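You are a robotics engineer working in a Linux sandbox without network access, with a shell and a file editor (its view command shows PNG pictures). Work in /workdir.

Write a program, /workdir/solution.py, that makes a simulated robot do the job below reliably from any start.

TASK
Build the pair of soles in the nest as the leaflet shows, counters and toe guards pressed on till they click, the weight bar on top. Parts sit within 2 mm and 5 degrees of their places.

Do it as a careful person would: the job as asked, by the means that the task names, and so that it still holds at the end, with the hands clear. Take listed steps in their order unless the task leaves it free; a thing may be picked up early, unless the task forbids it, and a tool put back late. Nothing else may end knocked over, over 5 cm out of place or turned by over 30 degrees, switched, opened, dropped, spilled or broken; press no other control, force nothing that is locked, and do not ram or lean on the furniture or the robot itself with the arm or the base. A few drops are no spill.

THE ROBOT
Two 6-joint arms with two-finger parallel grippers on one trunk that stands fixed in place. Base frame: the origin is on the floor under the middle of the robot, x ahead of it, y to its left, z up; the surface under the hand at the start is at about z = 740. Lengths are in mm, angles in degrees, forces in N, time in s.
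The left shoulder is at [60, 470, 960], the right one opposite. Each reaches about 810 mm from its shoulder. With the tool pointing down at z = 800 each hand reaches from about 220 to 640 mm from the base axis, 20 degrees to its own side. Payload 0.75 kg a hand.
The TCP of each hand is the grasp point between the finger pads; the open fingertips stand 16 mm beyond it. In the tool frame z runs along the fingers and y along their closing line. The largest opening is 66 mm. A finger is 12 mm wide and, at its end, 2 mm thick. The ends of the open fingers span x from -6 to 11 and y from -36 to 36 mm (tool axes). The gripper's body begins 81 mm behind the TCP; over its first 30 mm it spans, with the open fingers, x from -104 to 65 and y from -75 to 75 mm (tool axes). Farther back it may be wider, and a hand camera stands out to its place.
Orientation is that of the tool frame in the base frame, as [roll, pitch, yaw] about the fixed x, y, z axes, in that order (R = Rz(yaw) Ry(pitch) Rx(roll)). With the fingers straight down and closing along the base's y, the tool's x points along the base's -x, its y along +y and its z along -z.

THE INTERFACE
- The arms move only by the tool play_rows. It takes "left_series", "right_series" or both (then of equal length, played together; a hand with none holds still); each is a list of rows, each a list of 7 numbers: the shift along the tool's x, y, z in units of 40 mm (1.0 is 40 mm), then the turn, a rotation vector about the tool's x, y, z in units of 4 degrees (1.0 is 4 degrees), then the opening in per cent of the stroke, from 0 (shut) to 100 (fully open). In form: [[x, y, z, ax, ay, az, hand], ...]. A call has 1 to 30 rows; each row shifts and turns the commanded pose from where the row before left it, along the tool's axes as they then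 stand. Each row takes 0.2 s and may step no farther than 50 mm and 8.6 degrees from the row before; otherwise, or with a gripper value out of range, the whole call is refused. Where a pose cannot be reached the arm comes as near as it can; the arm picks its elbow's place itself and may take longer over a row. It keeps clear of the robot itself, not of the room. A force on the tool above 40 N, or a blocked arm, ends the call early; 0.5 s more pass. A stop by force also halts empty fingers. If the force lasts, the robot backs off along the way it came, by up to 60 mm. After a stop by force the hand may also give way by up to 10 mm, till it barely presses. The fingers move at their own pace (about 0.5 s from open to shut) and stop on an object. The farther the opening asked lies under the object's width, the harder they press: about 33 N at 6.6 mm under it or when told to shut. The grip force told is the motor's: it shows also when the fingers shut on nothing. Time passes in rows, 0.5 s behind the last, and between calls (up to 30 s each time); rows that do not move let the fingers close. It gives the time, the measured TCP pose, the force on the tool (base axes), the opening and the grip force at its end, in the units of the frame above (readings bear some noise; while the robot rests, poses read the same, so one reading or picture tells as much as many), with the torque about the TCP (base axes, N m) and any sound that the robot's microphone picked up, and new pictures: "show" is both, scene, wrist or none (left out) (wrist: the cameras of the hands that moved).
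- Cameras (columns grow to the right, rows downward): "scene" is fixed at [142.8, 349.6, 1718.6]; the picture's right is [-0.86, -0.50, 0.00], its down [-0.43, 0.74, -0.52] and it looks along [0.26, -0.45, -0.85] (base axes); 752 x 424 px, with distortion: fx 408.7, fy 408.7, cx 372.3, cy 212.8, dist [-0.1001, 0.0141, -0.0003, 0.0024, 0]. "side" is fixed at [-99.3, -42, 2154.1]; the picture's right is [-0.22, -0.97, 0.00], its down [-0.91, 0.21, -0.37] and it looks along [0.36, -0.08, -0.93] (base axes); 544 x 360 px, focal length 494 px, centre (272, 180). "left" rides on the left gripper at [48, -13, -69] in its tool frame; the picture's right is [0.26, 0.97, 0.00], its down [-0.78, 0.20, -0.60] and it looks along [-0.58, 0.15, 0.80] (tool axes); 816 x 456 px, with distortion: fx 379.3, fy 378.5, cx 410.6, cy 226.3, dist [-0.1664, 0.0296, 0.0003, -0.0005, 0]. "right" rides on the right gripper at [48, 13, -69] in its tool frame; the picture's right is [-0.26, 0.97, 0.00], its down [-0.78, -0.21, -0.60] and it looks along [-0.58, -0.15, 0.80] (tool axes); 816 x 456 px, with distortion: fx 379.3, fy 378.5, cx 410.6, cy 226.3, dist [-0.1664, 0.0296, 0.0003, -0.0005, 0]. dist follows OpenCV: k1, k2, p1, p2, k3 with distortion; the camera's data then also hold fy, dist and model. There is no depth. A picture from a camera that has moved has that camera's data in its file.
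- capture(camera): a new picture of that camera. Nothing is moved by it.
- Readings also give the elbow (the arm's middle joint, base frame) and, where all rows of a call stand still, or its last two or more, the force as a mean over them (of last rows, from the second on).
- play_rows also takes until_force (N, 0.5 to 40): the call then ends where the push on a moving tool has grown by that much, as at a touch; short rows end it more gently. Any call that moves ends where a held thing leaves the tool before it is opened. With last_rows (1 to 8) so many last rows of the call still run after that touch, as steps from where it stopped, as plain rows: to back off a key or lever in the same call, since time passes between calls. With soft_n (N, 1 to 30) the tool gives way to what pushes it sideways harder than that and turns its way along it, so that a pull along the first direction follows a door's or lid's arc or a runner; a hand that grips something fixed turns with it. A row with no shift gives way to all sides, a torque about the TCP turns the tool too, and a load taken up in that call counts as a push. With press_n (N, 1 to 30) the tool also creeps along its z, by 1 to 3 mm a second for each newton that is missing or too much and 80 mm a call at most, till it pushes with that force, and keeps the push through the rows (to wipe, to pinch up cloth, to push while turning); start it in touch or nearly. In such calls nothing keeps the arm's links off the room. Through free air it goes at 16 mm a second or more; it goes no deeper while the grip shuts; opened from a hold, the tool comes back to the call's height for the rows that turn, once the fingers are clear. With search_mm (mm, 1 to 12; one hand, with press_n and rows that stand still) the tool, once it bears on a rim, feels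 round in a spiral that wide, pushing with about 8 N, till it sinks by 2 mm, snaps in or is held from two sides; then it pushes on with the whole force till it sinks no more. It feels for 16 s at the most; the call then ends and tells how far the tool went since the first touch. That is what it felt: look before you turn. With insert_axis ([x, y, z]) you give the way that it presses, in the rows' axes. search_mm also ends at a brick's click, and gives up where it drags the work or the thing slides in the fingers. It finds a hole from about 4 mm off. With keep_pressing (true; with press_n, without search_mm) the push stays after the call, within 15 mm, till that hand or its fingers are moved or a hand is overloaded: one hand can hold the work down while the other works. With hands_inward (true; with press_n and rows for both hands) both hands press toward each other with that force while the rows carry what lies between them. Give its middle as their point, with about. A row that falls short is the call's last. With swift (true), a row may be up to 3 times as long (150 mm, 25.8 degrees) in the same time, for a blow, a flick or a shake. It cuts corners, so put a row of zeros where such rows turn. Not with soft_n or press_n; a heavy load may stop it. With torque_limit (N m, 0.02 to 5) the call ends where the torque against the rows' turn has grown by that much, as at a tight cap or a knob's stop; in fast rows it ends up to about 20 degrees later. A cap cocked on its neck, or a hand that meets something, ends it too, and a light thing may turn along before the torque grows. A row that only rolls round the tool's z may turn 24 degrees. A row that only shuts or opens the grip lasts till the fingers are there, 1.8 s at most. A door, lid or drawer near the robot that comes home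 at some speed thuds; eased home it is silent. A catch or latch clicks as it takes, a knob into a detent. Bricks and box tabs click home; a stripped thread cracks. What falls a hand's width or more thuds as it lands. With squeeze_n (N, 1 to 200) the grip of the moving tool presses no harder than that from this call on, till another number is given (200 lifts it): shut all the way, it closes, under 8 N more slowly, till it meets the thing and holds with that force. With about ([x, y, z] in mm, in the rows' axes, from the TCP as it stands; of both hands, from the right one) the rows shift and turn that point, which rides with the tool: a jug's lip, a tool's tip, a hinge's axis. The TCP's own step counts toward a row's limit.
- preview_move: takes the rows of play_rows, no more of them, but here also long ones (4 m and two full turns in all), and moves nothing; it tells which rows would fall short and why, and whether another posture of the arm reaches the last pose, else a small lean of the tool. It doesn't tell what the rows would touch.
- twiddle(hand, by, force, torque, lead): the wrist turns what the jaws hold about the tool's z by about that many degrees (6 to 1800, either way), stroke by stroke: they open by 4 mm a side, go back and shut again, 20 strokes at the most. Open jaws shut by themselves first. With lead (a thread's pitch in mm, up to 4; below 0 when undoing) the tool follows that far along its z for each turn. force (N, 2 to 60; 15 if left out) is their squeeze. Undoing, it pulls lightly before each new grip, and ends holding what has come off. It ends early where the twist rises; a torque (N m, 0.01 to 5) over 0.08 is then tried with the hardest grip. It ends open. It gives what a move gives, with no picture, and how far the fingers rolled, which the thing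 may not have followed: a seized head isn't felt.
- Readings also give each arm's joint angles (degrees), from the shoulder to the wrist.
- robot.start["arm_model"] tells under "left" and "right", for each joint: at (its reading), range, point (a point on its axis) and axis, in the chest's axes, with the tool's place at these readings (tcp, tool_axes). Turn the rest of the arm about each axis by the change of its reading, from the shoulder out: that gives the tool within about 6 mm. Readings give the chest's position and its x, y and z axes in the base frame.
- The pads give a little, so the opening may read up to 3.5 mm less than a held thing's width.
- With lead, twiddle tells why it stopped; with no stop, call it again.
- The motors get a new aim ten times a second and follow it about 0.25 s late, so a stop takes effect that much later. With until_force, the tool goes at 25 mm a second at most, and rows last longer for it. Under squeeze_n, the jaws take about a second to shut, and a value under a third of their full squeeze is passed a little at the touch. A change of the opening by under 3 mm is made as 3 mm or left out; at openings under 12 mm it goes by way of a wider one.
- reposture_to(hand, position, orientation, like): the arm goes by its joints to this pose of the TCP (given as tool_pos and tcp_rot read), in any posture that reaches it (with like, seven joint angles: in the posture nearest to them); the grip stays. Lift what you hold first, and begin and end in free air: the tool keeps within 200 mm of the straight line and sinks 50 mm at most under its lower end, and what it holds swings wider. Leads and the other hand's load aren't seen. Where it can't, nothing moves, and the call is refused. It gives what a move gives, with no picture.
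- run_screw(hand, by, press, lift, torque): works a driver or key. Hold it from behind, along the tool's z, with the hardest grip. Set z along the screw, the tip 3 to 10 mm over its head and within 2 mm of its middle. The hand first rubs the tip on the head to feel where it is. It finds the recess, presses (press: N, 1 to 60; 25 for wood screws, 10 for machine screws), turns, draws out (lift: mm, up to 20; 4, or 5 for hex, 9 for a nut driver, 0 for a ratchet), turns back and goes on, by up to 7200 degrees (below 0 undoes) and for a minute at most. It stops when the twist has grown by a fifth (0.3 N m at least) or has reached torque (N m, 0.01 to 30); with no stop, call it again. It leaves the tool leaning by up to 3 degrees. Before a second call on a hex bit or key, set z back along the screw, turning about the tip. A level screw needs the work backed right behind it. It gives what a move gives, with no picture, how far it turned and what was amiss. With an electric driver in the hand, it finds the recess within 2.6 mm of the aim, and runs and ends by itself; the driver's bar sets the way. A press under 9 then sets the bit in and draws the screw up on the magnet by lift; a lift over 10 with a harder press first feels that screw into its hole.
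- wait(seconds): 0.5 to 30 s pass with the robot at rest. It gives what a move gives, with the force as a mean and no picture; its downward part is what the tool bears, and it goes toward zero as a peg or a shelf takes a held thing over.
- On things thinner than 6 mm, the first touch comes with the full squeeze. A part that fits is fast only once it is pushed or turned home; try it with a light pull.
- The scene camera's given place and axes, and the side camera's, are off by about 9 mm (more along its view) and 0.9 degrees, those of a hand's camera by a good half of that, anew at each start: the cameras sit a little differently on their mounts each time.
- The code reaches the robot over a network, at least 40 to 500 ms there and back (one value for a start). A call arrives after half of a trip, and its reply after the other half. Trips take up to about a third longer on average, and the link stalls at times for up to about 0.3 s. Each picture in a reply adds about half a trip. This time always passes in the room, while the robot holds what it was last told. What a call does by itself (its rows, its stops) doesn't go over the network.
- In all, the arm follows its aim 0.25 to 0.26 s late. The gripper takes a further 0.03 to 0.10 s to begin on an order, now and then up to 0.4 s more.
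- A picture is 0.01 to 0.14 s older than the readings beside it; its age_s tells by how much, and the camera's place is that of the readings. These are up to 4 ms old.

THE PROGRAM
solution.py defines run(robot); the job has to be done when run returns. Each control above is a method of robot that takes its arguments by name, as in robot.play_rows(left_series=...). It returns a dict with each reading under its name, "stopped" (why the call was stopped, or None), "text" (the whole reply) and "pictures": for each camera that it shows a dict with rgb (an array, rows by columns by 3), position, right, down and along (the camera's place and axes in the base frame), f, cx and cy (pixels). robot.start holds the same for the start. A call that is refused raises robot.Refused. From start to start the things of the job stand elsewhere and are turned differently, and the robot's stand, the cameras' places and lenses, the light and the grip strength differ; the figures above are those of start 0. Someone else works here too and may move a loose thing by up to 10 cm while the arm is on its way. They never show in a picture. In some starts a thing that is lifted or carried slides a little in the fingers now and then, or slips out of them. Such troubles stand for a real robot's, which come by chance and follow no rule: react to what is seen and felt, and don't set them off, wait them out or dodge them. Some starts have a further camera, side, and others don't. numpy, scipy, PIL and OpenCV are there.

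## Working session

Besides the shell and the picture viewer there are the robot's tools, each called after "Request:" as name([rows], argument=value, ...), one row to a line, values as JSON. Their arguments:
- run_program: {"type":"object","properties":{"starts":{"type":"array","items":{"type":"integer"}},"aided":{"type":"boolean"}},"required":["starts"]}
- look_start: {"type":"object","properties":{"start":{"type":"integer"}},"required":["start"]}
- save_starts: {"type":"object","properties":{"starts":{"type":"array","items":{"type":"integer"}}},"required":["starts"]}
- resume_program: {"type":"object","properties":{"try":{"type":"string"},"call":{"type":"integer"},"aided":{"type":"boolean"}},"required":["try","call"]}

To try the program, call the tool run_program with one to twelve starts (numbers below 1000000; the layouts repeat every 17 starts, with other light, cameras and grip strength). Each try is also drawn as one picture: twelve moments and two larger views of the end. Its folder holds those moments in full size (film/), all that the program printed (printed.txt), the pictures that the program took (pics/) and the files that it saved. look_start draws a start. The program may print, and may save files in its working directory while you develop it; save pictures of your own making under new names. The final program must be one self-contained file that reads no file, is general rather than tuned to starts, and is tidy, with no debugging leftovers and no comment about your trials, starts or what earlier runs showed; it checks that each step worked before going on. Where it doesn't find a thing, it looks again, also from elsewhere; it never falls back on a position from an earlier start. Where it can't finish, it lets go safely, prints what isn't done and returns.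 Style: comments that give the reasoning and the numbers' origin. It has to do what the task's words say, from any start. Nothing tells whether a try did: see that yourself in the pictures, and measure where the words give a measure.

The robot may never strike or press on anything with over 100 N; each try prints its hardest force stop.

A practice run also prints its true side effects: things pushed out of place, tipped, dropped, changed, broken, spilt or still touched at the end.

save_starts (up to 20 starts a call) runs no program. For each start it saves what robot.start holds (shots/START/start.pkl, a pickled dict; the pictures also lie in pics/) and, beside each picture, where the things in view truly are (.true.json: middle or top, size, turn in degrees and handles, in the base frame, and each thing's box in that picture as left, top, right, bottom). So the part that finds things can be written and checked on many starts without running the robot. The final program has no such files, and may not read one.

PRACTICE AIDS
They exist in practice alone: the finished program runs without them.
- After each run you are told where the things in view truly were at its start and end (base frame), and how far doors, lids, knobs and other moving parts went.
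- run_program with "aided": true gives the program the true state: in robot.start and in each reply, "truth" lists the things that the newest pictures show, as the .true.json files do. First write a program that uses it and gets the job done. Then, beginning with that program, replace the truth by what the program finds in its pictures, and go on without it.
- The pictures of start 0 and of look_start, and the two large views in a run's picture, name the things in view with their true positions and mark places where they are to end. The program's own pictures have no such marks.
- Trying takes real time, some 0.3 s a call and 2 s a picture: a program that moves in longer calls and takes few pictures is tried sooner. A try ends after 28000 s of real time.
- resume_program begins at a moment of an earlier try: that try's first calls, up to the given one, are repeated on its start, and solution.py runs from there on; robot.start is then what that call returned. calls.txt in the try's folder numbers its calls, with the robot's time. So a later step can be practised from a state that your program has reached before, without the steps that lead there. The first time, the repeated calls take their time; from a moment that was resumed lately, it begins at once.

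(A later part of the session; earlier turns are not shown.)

```bash
cd /workdir && cat src/j_grasp.py
```

```text
# ---------------------------------------------------------------- choosing a grasp

WAIST = (-20.0, -3.4)  # where a right sole is narrowest and its sides are parallel
# Per kind: the fingertips' height over its underside, and how far it sinks below its seat's rim.
# A wall is taken high enough for the inner finger to stay clear of the midsole.
HOLD = {'outsole': (4.0, POCKET_DEPTH), 'midsole': (5.0, 6.0), 'shank': (0.5, 4.0),
        'heel cushion': (2.0, 8.0), 'side pad': (2.0, 8.0), 'ball pad': (2.0, 8.0),
        'toe guard': (12.0, 8.0), 'heel counter': (18.0, 8.0), 'insole': (0.7, 26.0),
        'weight bar': (3.0, PIN_HEIGHT - 22)}
# Leans of the hand, up to those at which its body meets the table.
PITCHES = (0, 10, -10, 20, -20, 28, -28, 35, -35, 42, -42, 47, 52, 55)
LEEWAY = 11.0  # the fingers open by this much more than the width of what they take
BAR_WEIGHT, BAR_LEVERAGE = 5.0, 485.0  # farther out than this, the shoulder barely lifts the bar
FACE = np.mgrid[-3.5:8.5:13j, 0:0:1j, -8:16:49j].reshape(3, -1).T  # a finger's inner face


class Grasp:
    """A hand's pose in a thing's frame, the width between the fingers, and a cost."""

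    def __init__(self, tips, heading, pitch, top, width, cost, leeway=LEEWAY, rough=False):
        # A leaning finger has one corner lower. The middle of what it touches goes to the point,
        # since a curved wall turns in the pinch until it stands square there.
        face = apply(hand_pose((0, 0, 0), heading, pitch), FACE)
        lowest = face[:, 2].min()
        middle = face[face[:, 2] <= lowest + top - tips[2]].mean(0)
        self.hand = hand_pose(tips - np.r_[middle[:2], lowest], heading, pitch)
        self.tips, self.width, self.opening = tips[2], width, min(width + leeway, STROKE)
        self.rough = rough  # the thing may turn in the fingers, so this only serves to fetch it
        self.cost = cost + (pitch / (20 * DEG)) ** 2 + 0.5 * (pitch < 0)
        self.release = self.hand  # the hand's pose over the place where the thing is put


def wall_tops(thing, along):
    """Points on the inner and on the outer face of a wall, at its full height."""
    return [wall_point(thing.kind, thing.foot, along, across, lambda h: h) for across in (0, 1)]


def rolling_grasps(thing):
    """All ways to pinch a fallen wall by an end, with a change of lean that rolls it back.

    One such turn takes it from upside down onto its back, or from there onto its base; it needs
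    to come within 30 degrees only, and tips over by itself. Without a turn it is just fetched.
    """
    wanted, ways = thing.roll - ROLLS[0] * (thing.roll > ROLLS[0]), []
    for along, flip, pitch in itertools.product((0.08, 0.92), (0, np.pi), PITCHES):
        faces = [wall_point(thing.kind, thing.foot, np.array([along]), across, lambda h: h / 2)
                 for across in (0, 1)]
        inner, outer = (apply(thing.shape.rest, face)[0] for face in faces)
        middle, normal = (inner + outer) / 2, (outer - inner) / norm(outer - inner)
        heading = np.arctan(-normal[0] / normal[1]) + flip
        # The pinch turns the wall till that end stands square between the fingers.
        squared = rotation(np.cross(normal, normal * [1, 1, 0]))
        cloud = (thing.shape.cloud - middle) @ squared.T + middle
        for lean in PITCHES:
            short = wanted - (lean - pitch) * np.cos(flip)
            if abs(short) <= 30 or lean == pitch:
                grasp = Grasp(middle - [0, 0, 3], heading, pitch * DEG, middle[2] + 7, 3.4,
                              (short / 15) ** 2, LEEWAY + 4, lean == pitch)
                hand = hand_pose((0, 0, 0), heading, lean * DEG)
                wall_then = apply(hand @ inverse(grasp.hand), cloud)
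                lowest = min(wall_then[:, 2].min(), apply(hand, FACE)[:, 2].min() - 1)
                grasp.release = shift(*-wall_then[:, :2].mean(0), -lowest) @ hand
                ways.append(grasp)
    return ways


def grasps(thing):
    """All ways to take a thing, with the closing line level."""
    if thing.roll:
        return rolling_grasps(thing)
    kind, z, top = thing.kind, HOLD[thing.kind][0], thing.shape.height
    a, b = thing.shape.outline[:, :2].max(0)
    if kind in WALLS:  # pinched, best at the middle, where it is pressed on most evenly
        along = np.linspace(0.1, 0.9, 13)
        inner, outer = wall_tops(thing, along)
        lines = [((*(p + q)[:2] / 2, np.clip(p[2] - 10, HOLD['toe guard'][0] - 1, z)),
                  np.arctan2(*(q - p)[1::-1]) + np.pi / 2, p[2], 3.4, 70 * (t - 0.5) ** 2)
                 for p, q, t in zip(inner, outer, along)]
        # At the edge of reach it is fetched by its top, and from there even aslant.
        lines += [((x, y, top - 7), heading + turn * DEG, top, width, cost + 3 + abs(turn) / 4,
                   LEEWAY + abs(turn) / 3, True)
                  for (x, y, _), heading, top, width, cost in lines if top > 26
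                  for turn in (0, -40, 40)]
    elif thing.foot:
        width = {'outsole': 51.0, 'midsole': 41.8, 'insole': 40.3}[kind]
        x, y = WAIST[0], -SIDES[thing.foot] * WAIST[1]
        lines = [((x, y, z), 0, top, width, 0)]
        # Next to the robot's base the hand has no room to open wide, but can pinch one side.
        for thick, tips in {'outsole': [(3.9, 5.5)], 'midsole': [(13.2, 11)]}.get(kind, ()):
            lines += [((x, y + side * (width - thick) / 2, tips), 0, top, thick, 12, LEEWAY, True)
                      for side in (-1, 1)]
    elif kind == 'weight bar':
        lines = [((0, 0, z), np.pi / 2, top, 2 * a, 0)]
    elif period_of(kind) < 1:
        lines = [((0, 0, z), heading * DEG, top, 2 * a, 0) for heading in range(0, 180, 20)]
    else:  # across, or else end to end
        lines = [((0, 0, z), 0, top, 2 * b, 0), ((0, 0, z), np.pi / 2, top, 2 * a, 4)]
    if kind in ('shank', 'ball pad'):
        lines += [((0, 0, z), turn * DEG, top, 2 * b, 12 + abs(turn) / 5,
                   LEEWAY + abs(turn) / 3, True) for turn in (-35, -18, 18, 35)]
    if kind == 'shank':  # it may lie in a tight place
        lines += [((x, 0, z), 0, top, 2 * b, 2 + abs(x) / 8 + (LEEWAY - leeway) / 2, leeway)
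                  for x in (-18, -9, 0, 9, 18) for leeway in (LEEWAY, 6)]
    if thing.pose[2, 3] > TABLE + 3 and kind not in WALLS:  # it may be half sunk into something
        lines += [((x, y, z + rise), heading, top, width, cost + 2 * rise, *rest)
                  for (x, y, _), heading, _, width, cost, *rest in lines
                  for rise in (1.5, 3, 4.5) if z + rise <= top - 1.5]
    return [Grasp(tips, heading + flip, pitch * DEG, *rest)
            for tips, heading, *rest in lines for flip in (0, np.pi) for pitch in PITCHES]


def touches(thing):
    """All ways to set the shut fingertips on a thing's top, near its highest end."""
    rim = thing.shape.outline * (0.94 if thing.foot else 0.6) + [0, 0, thing.shape.height]
    point = rim[apply(thing.pose, rim)[:, 2].argmax()]
    return [Grasp(point, heading * DEG, pitch * DEG, point[2] + 0.1, 0, 0, 0)
            for heading in range(0, 360, 30) for pitch in PITCHES]


def unevenness(drift):
    """One number for how far parts lie off their places, which goes mostly by the worst."""
    return (norm(drift[..., :2]) ** 6).mean(-1) ** (1 / 6)


def straddles(thing, places, drift):
    """All ways to stand astride an outsole's waist or a wall's top, and push the sole to its place.

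    The hand is set off to one side, so that only one finger touches as they close. The sole then
    moves as little as it can, where a turn counts as the way of a point 50 mm from its middle.
    """
    if thing.kind == 'outsole':
        waist = np.array([WAIST[0], -SIDES[thing.foot] * WAIST[1], thing.shape.height])
        lines, lowest, leeway = [(waist - [0, 25.5, 0], waist + [0, 25.5, 0])], 6.5, STROKE - 51
    else:  # the insole's top is 12 mm over a wall's foot
        lines, lowest, leeway = zip(*wall_tops(thing, np.linspace(0.2, 0.8, 9))), 14.5, 26

    def slopes(point):
        return np.c_[np.eye(3, 2), np.cross((0, 0, 1), point - places[0]) / 50]

    ways = []
    for p, q in lines:
        across = (q - p) / norm(q - p)
        motion = [*map(slopes, places)] @ (np.linalg.pinv(slopes(apply(thing.pose, p)))
                                           @ thing.pose[:3, :3] @ across)
        left, push = min((unevenness(drift + push * motion), push)
                         for push in np.linspace(-2, 2, 40))
        tips = (p + q) / 2 + np.sign(push) * across * (leeway / 2 - 5)
        for turn, pitch in itertools.product((np.pi / 2, -np.pi / 2), PITCHES):
            grasp = Grasp(np.r_[tips[:2], max(p[2] - 7, lowest)], np.arctan2(*across[1::-1]) + turn,
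                          pitch * DEG, p[2], norm(q - p), 100 * left, leeway)
            grasp.push = push * np.sign(across @ grasp.hand[:3, 1])  # along the hand's y
            ways += [grasp] * bool(left < unevenness(drift) - 0.12)
    return ways


def turns_of(kind):
    """The turns that leave a thing as it was."""
    step = max(period_of(kind), 30 * DEG)
    return [flat(0, 0, 0, yaw) for yaw in np.arange(0, 2 * np.pi - 0.01, step)]


class Planner:
    """Weighs grasps for one thing against the arms' reach and whatever stands around."""

    def __init__(self, bench, thing, ways=None):
        self.bench, self.thing, self.grasps = bench, thing, grasps(thing) if ways is None else ways
        self.heights = heights(bench.others(thing))
        self.near, self.far = grown(self.heights, 2), grown(self.heights, 8)
        known = grown(heights(bench.others()), 4) > TABLE
        self.unknown = grown((~bench.bare & ~known).astype('u1'), 3)

    def strain(self, arm, hand):
        """The cost of a pose to an arm: infinite out of reach, high near a limit."""
        joints = arm.solve(hand, 2.1 * DEG)
        if joints is None or arm.solve(raised(hand, TRAVEL + 40 - hand[2, 3]), 2.1 * DEG) is None:
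            return np.inf
        spare = np.minimum(joints - arm.linkage.low, arm.linkage.high - joints).min()
        overhang = max(0, arm.leverage(hand) - BAR_LEVERAGE) * (self.thing.kind == 'weight bar')
        return (max(0, 1 - spare / (20 * DEG)) * 4 + 5 * (arm.solve(hand, 4 * DEG) is None)
                + max(0, 1 - arm.room(joints) / 20) * 4
                + max(0, 1 - (joints[2] - arm.linkage.crank) / (60 * DEG)) * 5 + overhang / 30)

    def crowding(self, hand, opening):
        """The cost of what stands near the hand: infinite if it would be touched."""
        fingers, body = apply(hand, finger_points(opening)), apply(hand, BODY)
        level = np.maximum(fingers[:, 2], fingers[:, 2].min() + 2)
        if ((at_cells(self.heights, fingers) > level).any()
                or (at_cells(self.far, body) > body[:, 2] - 8).any()
                or self.bench.leaflet.touches(np.vstack([body, fingers]), 6)):
            return np.inf
        low = fingers[fingers[:, 2] < TABLE + 14]
        return (5 * (at_cells(self.near, fingers) > level).any()
                + 1.5 * (at_cells(self.far, fingers) > level + 2).any()
                + 3 * at_cells(self.unknown, low).sum() / max(len(low), 1)
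                + 3 * at_cells(self.unknown, body[body[:, 2] < TABLE + 30]).any()
                + 2 * self.bench.leaflet.touches(body, 25))

    def best(self, start, goals, exact=True):
        """The cheapest (cost, arm, grasp, goal) that takes the thing from start to one of goals."""
        options = []
        for arm, grasp in itertools.product(self.bench.arms.values(), self.grasps):
            if exact and grasp.rough:
                continue
            first = grasp.cost + self.strain(arm, start @ grasp.hand)
            # A grasp that has not led to the goal before makes way for one that is nearly as good.
            first += 2 * sum(arm is other and abs(grasp.hand - tried.hand)[:3, :3].max() < 0.2
                             for other, tried in self.thing.tried)
            for k, goal in enumerate(goals if first < np.inf else ()):
                turn = abs(wrap(yaw_of(goal) - yaw_of(start)))
                cost = first + 2 * self.strain(arm, goal @ grasp.release) + 0.2 * turn
                if cost < np.inf:
                    options.append((cost, arm, grasp, k))
        best = (np.inf, None, None, None)
        for cost, arm, grasp, k in sorted(options, key=lambda option: option[0]):
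            if cost >= best[0]:
                break
            cost += self.crowding(start @ grasp.hand, grasp.opening)
            if cost < best[0]:
                cost += self.crowding(goals[k] @ grasp.release, grasp.opening)
            if cost < best[0]:
                best = (cost, arm, grasp, k)
        return best

    def free_spots(self):
        """Poses on the bare table, between the arms, where thing and fingers have room."""
        taken = grown(((self.heights > TABLE) | (self.unknown > 0)).astype('u1'), 12)
        spots = []
        for x, y, yaw in itertools.product(range(240, 560, 20), range(-400, 401, 20),
                                           np.arange(0, period_of(self.thing.kind), np.pi / 4)):
            pose = flat(x, y, TABLE, yaw)
            if not at_cells(taken, footprint(self.thing, pose)).any():
                spots.append(pose)
        return spots

    def by_way_of_table(self, start, goals=()):
        """The cheapest (cost, arm, grasp, spot) that brings the goals within reach."""
        best = (np.inf, None, None, None)
        if self.best(start, [start], exact=False)[0] == np.inf:
            return best
        shoulders = np.array([arm.linkage.shoulder[:2] for arm in self.bench.arms.values()])
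        if not goals:
            shoulders = shoulders[None, norm(shoulders - start[:2, 3]).argmin()]
        spots = sorted(self.free_spots(), key=lambda pose: max(
            norm(shoulders - pose[:2, 3]).max(), 400) + 0.2 * norm(start[:2, 3] - pose[:2, 3]))
        for tried, spot in enumerate(spots[:120]):
            if tried >= 16 and best[0] < np.inf:
                break
            cost, arm, grasp, _ = self.best(start, [spot], exact=False)
            if cost < best[0] and (goals or self.thing.roll):  # a fallen wall may need two turns
                cost += self.best(spot, goals or [spot])[0]
            if cost < best[0]:
                best = (cost, arm, grasp, spot)
        return best

    def slid_nearer(self):
        """The hand's pose after the shortest slide over bare table that lets it lift the bar."""
        arm, outline = self.thing.holder, apply(self.thing.pose, self.thing.shape.outline)
        options = [(max(arm.leverage(arm.hand), BAR_LEVERAGE), arm.hand)]
        for angle in np.arange(0, 360, 10) * DEG:
            for way in range(10, 201, 10):
                move = shift(*way * about_z(angle)[:, 0])
                hand, swept = move @ arm.hand, apply(move, outline)
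                if ((at_cells(self.far, swept) > TABLE).any()
                        or at_cells(self.unknown, swept).mean() > 0.1
                        or arm.solve(hand, 2 * DEG) is None
                        or not self.bench.clear_of_leaflet(arm, hand, 6)):
                    break
                options.append((max(arm.leverage(hand), BAR_LEVERAGE) + way / 100, hand))
        return min(options, key=lambda option: option[0])[1]

    def spot_for_held(self):
        """A near and easy spot where the hand can set down what it holds."""
        arm, grasp, best = self.thing.holder, self.thing.grasp, (np.inf, None)
        here = self.thing.pose
        costs = [(norm((spot - here)[:2, 3]) / 50 + self.strain(arm, spot @ grasp.release), spot)
                 for spot in self.free_spots()]
        for cost, spot in sorted(costs, key=lambda pair: pair[0]):
            if cost < best[0]:
                cost += self.crowding(spot @ grasp.release, grasp.opening)
                best = (cost, spot) if cost < best[0] else best
        if best[1] is None:
            raise Setback('there is no room to set it down')
        return best[1]
```

```bash
cd /workdir && cat src/k_job.py
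```

```text
# ---------------------------------------------------------------- handling one part

# These are led down by hand; the others have no room for the fingers and drop in from the rim.
GUIDED = (*WALLS, 'midsole', 'insole', 'weight bar')
HOVER = 2.5  # over a rim, so that a landing's scatter of 2 mm doesn't touch it


def feelers(thing):
    """The points of a thing that have to lie true; a round one has only its middle."""
    return thing.shape.outline if period_of(thing.kind) > 1 else np.zeros((1, 3))


def nearest_turn(seat, thing):
    """The seat, turned to the thing as far as that leaves the thing looking the same."""
    turn = yaw_of(thing.pose) - yaw_of(seat)
    return seat @ flat(0, 0, 0, turn - wrap(turn, period_of(thing.kind)))


def misfit(thing, seat):
    """How far the worst point of a thing lies off its seat: sideways, and above it."""
    outline = SHAPES[thing.name].outline
    error = apply(thing.pose, outline) - apply(nearest_turn(seat, thing), outline)
    return np.array([norm(error[:, :2]).max(), error[:, 2].max()])


class Handler(Bench):
    """Takes parts up and sets them down."""

    def held(self):
        return next((thing for thing in self.map.things if thing.holder), None)

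    def lying_on(self, base):
        """The loose parts that lie on a thing."""
        top = heights([base])
        return [part for part in self.others(base, self.nest, *self.built.values())
                if part.pose[2, 3] > base.pose[2, 3] + 1.5 - 3 * (base is self.nest)
                and (at_cells(top, footprint(part, part.pose)) > TABLE).any()]

    def check_on(self, thing, arm):
        """Makes sure, by the arm's newest picture, that a thing is still there and lies free."""
        self.map.loosen(thing, spread((1.5, 1.5, 0), (0, 0, 1)))
        picture, before = Picture(arm, *arm.snapshot()), thing.pose
        self.absorb([picture], wanted=self.missing())
        note(' view', self.map.support([picture], thing), to_twist(inverse(before) @ thing.pose) / spread(1, 1), thing.pose[:3, 3], picture=picture)
        if 0 <= self.borne_out([picture], thing) < 0.4:
            self.hunt(thing, before[:3, 3])
            raise Setback('it is not where it was')
        if self.lying_on(thing):
            raise Setback('something lies on it')

    def take(self, thing, arm, grasp):
        """Grips a thing, after two last looks at it on the way down: it may have been moved."""
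        clear = thing.shape.height - grasp.tips + 7
        thing.tried.append((arm, grasp))
        thing.tamped = arm.snapped = False
        self.go(arm, raised(thing.pose @ grasp.hand, clear + 45), grip=grasp.opening, show=True)
        self.check_on(thing, arm)
        arm.land(raised(thing.pose @ grasp.hand, clear), show=True)
        self.check_on(thing, arm)
        goal, leeway = thing.pose @ grasp.hand, (grasp.opening - grasp.width) / 2
        arm.true_up(goal, TIP + np.outer((-0.5, 0.5), (0, grasp.opening, 0)), clear, 0.3 * leeway)
        arm.lower(raised(goal, 0.5))
        # Nipped at its upper edge the thin shank would squirt away, so the tips go down to its bed.
        arm.dip(goal[2, 3] + (-1.2 if thing.kind == 'shank' else 0.5))
        found = inverse(arm.hand) @ thing.pose
        # 15 N hold the light parts without marring them; what bears a load gets the full squeeze.
        arm.set_grip(0, squeeze_n=200 if thing.kind in (*WALLS, 'weight bar') else 15)
        note(' grip', arm.opening, grasp.width, arm.squeeze, (arm.hand - goal)[:3, 3], arm.push)
        # The table keeps a fallen wall aslant between the fingers, which makes it seem thicker.
        if not 0.4 * grasp.width < arm.opening < grasp.width + (7 if thing.roll else 3):
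            self.map.loosen(thing, spread((3, 3, 0), (0, 0, 5)))
            raise Setback('the fingers did not find it')
        self.enter_held(thing, arm, grasp, found)

    def raise_held(self, thing):
        """Lifts a thing that was just taken; the heavy bar slowly, and from nearer if need be."""
        arm = thing.holder
        if thing.kind == 'weight bar':
            hand = raised(Planner(self, thing).slid_nearer(), 2)
            note('  slide', (hand - arm.hand)[:3, 3], arm.leverage(arm.hand), arm.leverage(hand))
            arm.bear(BAR_WEIGHT)
            arm.play(arm.line([hand], 10) + arm.between(hand, raised(hand, TRAVEL + 10 - TABLE), 7))
        else:
            arm.move(raised(arm.hand, 25))
        if arm.opening < 0.4 * thing.grasp.width:
            raise Setback('it has slipped out of the fingers')

    def enter_held(self, thing, arm, grasp, found):
        """Enters a thing as held: where the open hand found it, but centred and squared."""
        off = to_twist(found @ grasp.hand) * [1, 0, 1, 0, 1, 0]
        thing.grasp = grasp
        held = from_twist(off) @ inverse(grasp.hand)
        self.map.put(thing, held, spread((0.6, 0.6, 0.4), 1.5), arm)

    def enter_released(self, thing, level):
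        pose = flat(*thing.pose[:2, 3], level, yaw_of(thing.pose))
        self.map.put(thing, pose, spread((1, 1, 1.5), (2, 2, 1.5)))

    def measure_held(self, thing):
        """Measures the held thing and what is under it, and gives its pose in the hand."""
        arm = thing.holder
        # The pads give by 0.04 mm per newton; the rest of the lost width is the thing's own give.
        share = min(1.0, (arm.opening + 0.04 * arm.squeeze) / thing.grasp.width)
        thing.shape = SHAPES[thing.name].squashed(thing.grasp.hand, share)
        shot, before = arm.snapshot(), thing.value
        self.map.loosen(thing, spread((0.4, 0.3, 0.2), 0.5))
        picture = Picture(arm, *shot)
        self.absorb([picture], 14)
        if self.borne_out([picture], thing) < 0.55:  # it may have slid or turned in the fingers
            note('  doubt', self.map.support([picture], thing), picture=picture)
            hand, camera = self.map.hand(picture), self.map.camera(picture)
            steps = np.eye(6)[[0, 2, 4, 5]] * spread(3, 8)
            steps = np.vstack([0 * steps[0], steps, -steps, 2 * steps, -2 * steps])
            best = max((Sighting([(picture, camera)], thing, hand @ shift(*TIP) @ from_twist(step)
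                                 @ shift(*-TIP) @ before, spread(4, 10), self.others())
                        for step in steps), key=lambda sighting: sighting.hits)
            shape, picture = thing.shape, Picture(arm, *shot)
            self.map.put(thing, inverse(hand) @ best.pose, spread(1, 2), arm)
            thing.shape = shape
            self.absorb([picture], 8)
        note(' held', self.map.support([picture], thing), to_twist(inverse(before) @ thing.value) / spread(1, 1), arm.opening, picture.wobble / spread(1, 1), picture=picture)
        if self.borne_out([picture], thing) < 0.35:
            raise Setback('it does not show in the fingers as it should')
        return from_twist(picture.wobble) @ thing.value

    def line_up(self, thing, seat, height, tolerance, dip=0.0):
        """Brings the held thing true over its seat, until a picture bears that out."""
        for attempt in range(5):
            held = self.measure_held(thing)
            goal = nearest_turn(seat(), thing) @ inverse(held)
            if not thing.holder.true_up(goal, apply(held, feelers(thing)), height,
                                        tolerance + 0.15 * attempt, dip):
                break
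        return goal

    def lay_true(self, insole, seat):
        """Lays an insole down, anew till it lies well within the 2 mm that the walls leave it."""
        for attempt in range(4):
            insole.holder.dip(self.line_up(insole, seat, HOVER, 0.6, HOVER)[2, 3])
            note('  laid', misfit(insole, seat()))
            if misfit(insole, seat())[0] < 1.0 + 0.15 * attempt:
                break

    def lead_down(self, thing, seat):
        """Leads the held thing past its rim and down to its seat; gives whether it got there."""
        arm, rim = thing.holder, HOLD[thing.kind][1]
        if thing.kind == 'midsole':
            # Its play is least 1.5 mm below the rim, and the fingers can't follow it much deeper.
            arm.dip(self.line_up(thing, seat, rim + HOVER, 0.45, HOVER + 1.5)[2, 3] + rim - 3.5)
            self.measure_held(thing)
            note('  down', misfit(thing, seat()), arm.push, to_twist(inverse(seat()) @ thing.pose) / spread(1, 1))
            return misfit(thing, seat())[1] < rim - 1
        goal = self.line_up(thing, seat, rim + HOVER, 0.6, HOVER)
        if not arm.dip(goal[2, 3] + rim - 3):
            return False
        arm.lower(raised(goal, HOVER if thing.kind == 'insole' else 0.0), show=True)
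        self.measure_held(thing)
        note('  down', misfit(thing, seat()), arm.push, to_twist(inverse(nearest_turn(seat(), thing)) @ thing.pose) / spread(1, 1))
        if misfit(thing, seat())[1] > 0.7 * rim and not arm.snapped:
            return False
        if thing.kind == 'insole':
            self.lay_true(thing, seat)
        else:
            arm.dip(goal[2, 3])
        if thing.kind in WALLS and not arm.snapped:
            # Pressed at its bend a wall rears up at its ends, and clicks only once they are down.
            foot = apply(thing.pose, [*apply(thing.grasp.hand, TIP)[:2], 0])
            inward = apply(thing.pose, thing.shape.outline).mean(0) - foot
            with contextlib.suppress(Setback):  # a stop by force only ends this try
                arm.press(foot, np.cross((0, 0, 1), inward) / norm(inward))
        return arm.snapped or thing.kind not in WALLS

    def put(self, thing, seat, turn):
        """Puts the held thing into its seat, which is a function, as pictures keep refining it."""
        arm, rim = thing.holder, HOLD[thing.kind][1]
        if thing.kind == 'insole' and misfit(thing, seat()).max() < 5:
            # Lifted out again, it could catch on a wall, so it is only nudged into place.
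            self.lay_true(thing, seat)
            return self.let_go(thing, seat()[2, 3])
        self.raise_held(thing)
        for _ in range(4):
            self.go(arm, raised(seat() @ turn @ inverse(thing.value), rim + 14), show=True)
            if thing.kind not in GUIDED:
                self.line_up(thing, seat, rim + HOVER, 0.45)
                break
            if self.lead_down(thing, seat):
                break
        else:
            raise Setback('it does not go in')
        note('  let go', misfit(thing, seat()), to_twist(inverse(nearest_turn(seat(), thing)) @ thing.pose) / spread(1, 1))
        self.let_go(thing, seat()[2, 3])

    def tamp(self, thing, seat):
        """Pushes a thing that has stuck on its way in down to its seat, with shut fingertips."""
        thing.tamped = True
        _, arm, touch, _ = Planner(self, thing, touches(thing)).best(thing.pose, [thing.pose])
        if arm is None:
            return
        goal = thing.pose @ touch.hand
        self.go(arm, raised(goal, 4), grip=0, squeeze_n=15)
        arm.true_up(goal, TIP[None], 4, 1.5, 6)
        note('  tamp', thing.name, arm.side, misfit(thing, seat), goal[:3, 3])
        arm.dip((nearest_turn(seat, thing) @ touch.hand)[2, 3])
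        self.map.loosen(thing, spread((1, 1, 3), (6, 6, 1) if thing.foot is None else 1.5))
        arm.move(raised(arm.hand, 25))

    def nudge(self, thing, arm, grasp):
        """Shoves a thing a millimetre or so with a closing finger, which is finer than the arm."""
        goal = thing.pose @ grasp.hand
        self.go(arm, raised(goal, 20), grip=grasp.opening)
        arm.true_up(goal, TIP[None], 20, 1.0)
        arm.lower(raised(goal, 1))
        if arm.dip(goal[2, 3]):
            picture, cloud = Picture(arm, *arm.snapshot()), thing.shape.cloud
            self.absorb([picture])
            # The outline is filled in, as the finger's edge may meet it between two of its points.
            surface = np.linspace(cloud[:-1], cloud[1:], 8)[:, norm(np.diff(cloud, axis=0)) < 6]
            x, y, z = apply(picture.mount @ self.map.seen(picture, thing), surface).T
            facing = y[(abs(x - TIP[0]) < 6) & (abs(y) < arm.opening / 2) & (z < TIP[2])]
            note('  nudge', thing.name, arm.side, np.degrees(np.arcsin(grasp.hand[2, 0])), grasp.hand[:3, 3], arm.hand[:3, 1] * grasp.push, arm.opening, facing.min(), facing.max(), (arm.hand - goal)[:3, 3], picture=picture)
            if len(facing):
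                touch = max(-np.sign(grasp.push) * facing)
                arm.set_grip(2 * (touch - abs(grasp.push)), squeeze_n=15)
                note('  closed', arm.grip, arm.opening, arm.squeeze)
                arm.set_grip(grasp.opening)
        arm.move(raised(arm.hand, 25))

    def let_go(self, thing, level):
        """Opens the fingers, leaving the thing on a level, and draws the hand straight up."""
        arm = thing.holder
        thing.clicked = arm.snapped and thing.kind in WALLS
        self.enter_released(thing, level)
        # A finger that grazed a fitted wall on its way up would drag the sole out of its pocket.
        arm.set_grip(thing.grasp.opening + (5 if thing.clicked else -3))
        arm.bear(0)
        arm.move(raised(arm.hand, 25))

    def set_down(self, thing, spot):
        """Sets the held thing on the table."""
        arm, goal = thing.holder, spot @ thing.grasp.release
        self.go(arm, raised(goal, 10))
        arm.lower(raised(goal, 1))
        arm.dip(goal[2, 3] + 1)
        self.let_go(thing, TABLE)
        if thing.roll:  # it tips and rocks, and has to be found anew
            self.hunt(thing, spot[:3, 3])
        else:
            self.map.put(thing, thing.pose, spread((3, 3, 0.15), (0.05, 0.05, 5)))

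    def free_hand(self):
        """After a setback: what the hand still holds is set down, what it lost is looked for."""
        arm, thing = self.working, self.held()
        if thing and thing.kind in WALLS and arm.snapped:  # lifting it would lift the whole sole
            return self.let_go(thing, thing.pose[2, 3])
        if thing:
            arm.set_grip(0)
        if thing and arm.opening < 0.4 * thing.grasp.width:
            arm.bear(0)
            self.hunt(thing, thing.pose[:3, 3])
        elif thing and thing.pose[2, 3] < TABLE + 3:
            self.let_go(thing, TABLE)
        elif thing:
            self.set_down(thing, Planner(self, thing).spot_for_held())
        elif arm and arm.grip == 0:
            arm.set_grip(min(arm.opening + LEEWAY - 3, STROKE))


# ---------------------------------------------------------------- the job

class Job(Handler):
    """Fills the seats in the leaflet's order."""

    def seat(self, kind, foot):
        """Where a part belongs, going by the part that takes it."""
        if kind == 'weight bar':
            return self.nest.pose @ shift(z=OUTSOLE_FLOOR + 14 + 4)
        if kind == 'outsole':
            return self.nest.pose @ shift(y=POCKET_Y * SIDES[foot])
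        if kind == 'midsole':
            return self.built['outsole', foot].pose @ shift(z=OUTSOLE_FLOOR)
        return self.built['midsole', foot].pose @ place_on_midsole(kind, foot)

    def sole(self, foot):
        """The parts built in on one side, the outsole first."""
        return [part for (_, side), part in self.built.items() if side == foot]

    def allow_for_play(self):
        """A touch can shift each sole in its pocket, and less so its parts in one another."""
        for foot in SIDES:
            self.map.loosen_together(self.sole(foot), spread((0.4, 0.4, 0), (0, 0, 0.2)))
            for part in self.sole(foot):
                self.map.loosen(part, spread((0.15, 0.15, 0), (0, 0, 0.1)))

    # ---- checking

    def fills_recess(self, picture, thing, seat):
        """Whether a shank's dark fills its recess and keeps inside it, give or take 2 pixels."""
        outline = thing.shape.outline
        along = np.roll(outline, -1, 0) - np.roll(outline, 1, 0)
        outward = np.cross(along, (0, 0, 1)) / norm(along)[:, None]
        rings = [outline + offset * outward + [0, 0, thing.shape.height] for offset in (-1.6, 1.6)]
        seen = inverse(self.map.camera(picture)) @ seat
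        rgb = at_pixels(picture.image, project(apply(seen, rings)))
        inside, outside = rgb[..., 1] < 0.55 * np.median(rgb[1, :, 1])
        note('  fill', inside.mean(), outside.mean(), picture=picture)
        return inside.mean() > 0.9 and outside.mean() < 0.05

    def sits(self, thing, kind, foot):
        """Whether the map has a thing on its seat; on a rim it would be 3.6 mm high or more."""
        seat = self.seat(kind, foot)
        aside, above = misfit(thing, seat)
        return norm((thing.pose - seat)[:2, 3]) < 1.6 and aside < 3.0 and above < 1.8

    def look_at(self, seat, thing):
        """Pictures of a seat from two sides, as one view can't tell a high edge from a far one."""
        views = self.views(seat[:3, 3], 150 + thing.shape.radius, 2, apart=95 * DEG)
        return self.pictures_from(views)

    def inspect(self, thing, kind, foot):
        """Whether a part that was just placed sits, or has clicked home."""
        self.allow_for_play()
        pictures = self.look_at(self.seat(kind, foot), thing)
        if kind == 'shank':  # its edges can't be told from the recess's
            self.map.forget(thing)
        self.absorb(pictures)
        note('  after', self.map.support(pictures, thing), misfit(thing, self.seat(kind, foot)), to_twist(inverse(nearest_turn(self.seat(kind, foot), thing)) @ thing.pose) / spread(1, 1), thing.pose[:3, 3], picture=pictures[-1])
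        seat = self.seat(kind, foot)
        if kind == 'shank' and all(self.fills_recess(picture, thing, seat) for picture in pictures):
            self.map.put(thing, seat, spread((0.5, 0.5, 0.1), (0.1, 0.1, 1)))
            return True
        if self.borne_out(pictures, thing) < 0.5:
            self.hunt(thing, seat[:3, 3])
        if thing not in self.map.things:
            return False
        return thing.clicked if kind in WALLS else self.sits(thing, kind, foot)

    def spares(self, kind, foot):
        """The parts for a seat that are not built in."""
        return [part for part in self.parts if part.kind == kind and part.foot in (foot, None)
                and part not in self.built.values()]

    def filled(self, kind, foot):
        """Whether a seat is filled; a part that lies there is inspected, and counted if it sits."""
        for thing in self.spares(kind, foot):
            if (thing in self.map.things and thing.tried
                    and norm((thing.pose - self.seat(kind, foot))[:2, 3]) < 12):
                if self.inspect(thing, kind, foot):
                    self.map.settle(thing, self.seat(kind, foot)[2, 3])
                    self.built[kind, foot] = thing
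                note('RESULT', kind, foot, (kind, foot) in self.built)
        return (kind, foot) in self.built

    # ---- building

    def choose(self, kind, foot):
        """The part for a seat: of two like ones, that on the nest, else that on the foot's side."""
        spares = self.spares(kind, foot)
        if not any(part in self.map.things for part in spares):
            self.hunt(spares[0])
        spares = [part for part in spares if part in self.map.things]
        if not spares:
            raise Setback('it is nowhere to be seen')
        on_nest = self.lying_on(self.nest)
        return max(spares, key=lambda part: (part in on_nest, part.pose[1, 3] * SIDES.get(foot, 0)))

    def carry(self, thing, arm, grasp, spot):
        """Takes a thing to a spot on the table."""
        if arm is None:
            self.hunt(thing, thing.pose[:3, 3])
            raise Setback(f'no arm can take the {thing.name}')
        note(' carry', thing.name, thing.pose[:3, 3], arm.side, spot[:3, 3], yaw_of(spot) / DEG)
        self.take(thing, arm, grasp)
        self.raise_held(thing)
        self.set_down(thing, spot)

    def advance(self, kind, foot):
        """The next move toward filling a seat: clear the way, hand the part on, or fit it."""
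        thing = self.choose(kind, foot)
        for other in self.lying_on(self.nest) + self.lying_on(thing) + [thing]:
            if other is not thing or thing.roll:
                return self.carry(other, *Planner(self, other).by_way_of_table(other.pose)[1:])
        planner, turns = Planner(self, thing), turns_of(kind)
        # How high over its seat the fingers let it go.
        height = ({'insole': HOVER, 'midsole': 3.0}.get(kind, 0) if kind in GUIDED
                  else HOLD[kind][1] + HOVER)
        goals = [raised(self.seat(kind, foot) @ turn, height) for turn in turns]
        cost, arm, grasp, k = planner.best(thing.pose, goals)
        note(kind, foot, thing.pose[:3, 3], 'cost', cost, arm and arm.side, grasp and np.degrees(np.arcsin(grasp.hand[2, 0])))
        aside, above = misfit(thing, self.seat(kind, foot))
        stuck = kind in (*RECESS, 'midsole') and aside < 4 and above < HOLD[kind][1] + 0.5
        if stuck and (arm is None or not thing.tamped):
            return self.tamp(thing, self.seat(kind, foot))
        if cost > 10:
            roundabout, *leg = planner.by_way_of_table(thing.pose, goals)
            if roundabout + 6 <= cost:
                return self.carry(thing, *leg)
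        self.take(thing, arm, grasp)
        self.allow_for_play()
        self.put(thing, lambda: self.seat(kind, foot), turns[k])

    def drift(self, foot):
        """The places of a sole's parts, by the nest alone, and how far each lies off its own."""
        true, parts = self.seat('outsole', foot), self.sole(foot)
        places = np.array([(true @ place_on_midsole(part.kind, foot))[:3, 3] for part in parts])
        return places, np.array([part.pose[:3, 3] for part in parts]) - places

    def centre(self, foot):
        """Brings a finished sole, which pressing has shoved, back to the middle of its pocket.

        The plays of outsole, midsole and pad add up to 2.4 mm, which is more than is allowed.
        """
        for _ in range(5):
            places, drift = self.drift(foot)
            note(' drift', foot, unevenness(drift), *drift[:, :2].round(1))
            if norm(drift[:, :2]).max() < 1.4:
                return
            planners = [Planner(self, part, straddles(part, places, drift))
                        for part in self.sole(foot) if part.kind in ('outsole', *WALLS)]
            plans = [(*p.best(p.thing.pose, [p.thing.pose]), p.thing) for p in planners]
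            _, arm, grasp, _, thing = min(plans, key=lambda plan: plan[0])
            if arm is None:
                return
            note(' plan', grasp.cost / 100)
            self.nudge(thing, arm, grasp)
            self.map.loosen_together(self.sole(foot), spread((1, 1, 0), (0, 0, 0.7)))
            self.absorb(self.look_at(self.seat('insole', foot), self.built['insole', foot]))

    def fill(self, kind, foot):
        """Works on one seat till it is filled; gives the last setback if that fails."""
        trouble = 'it does not sit'
        for _ in range(14):
            checkpoint(self)
            try:
                self.free_hand()
                if self.filled(kind, foot):
                    return None
                self.advance(kind, foot)
            except Setback as setback:
                trouble = str(setback)
                note('SETBACK', setback)
        return trouble

    def build(self):
        """Fills the seats one by one; gives the trouble that stopped it, if any."""
        for shank in [part for part in self.parts if part.kind == 'shank']:
            if shank not in self.map.things:  # unseen, it might be buried under a sole
                self.hunt(shank)
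        for kind, foot in ORDER:
            if (kind, foot) not in self.built and (trouble := self.fill(kind, foot)):
                return trouble
            if kind == 'insole':
                with contextlib.suppress(Setback):  # each part still sits in the one that takes it
                    self.centre(foot)
        return None

    def withdraw(self, refused):
        """Sets down what is still held, and takes the open hand well clear of the work."""
        for _ in range(4):
            try:
                self.free_hand()
                if self.working:
                    self.park(self.working)
                return
            except (Setback, refused) as setback:
                print(f'Withdrawing: {setback}')

    def undone(self):
        return [f'{foot or ""} {kind}'.strip() for kind, foot in ORDER
                if (kind, foot) not in self.built]


def run(robot):
    """Does the job, leaves the hands clear, and prints what could not be done."""
    job = Job(robot)
    try:
        job.survey()
        trouble = job.build()
    except (Setback, robot.Refused) as setback:
        trouble = str(setback)
    job.withdraw(robot.Refused)
    if job.undone():
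        print(f'Not done: {", ".join(job.undone())} ({trouble}).')
    else:
        print('Both soles are built, with the weight bar on top.')
```

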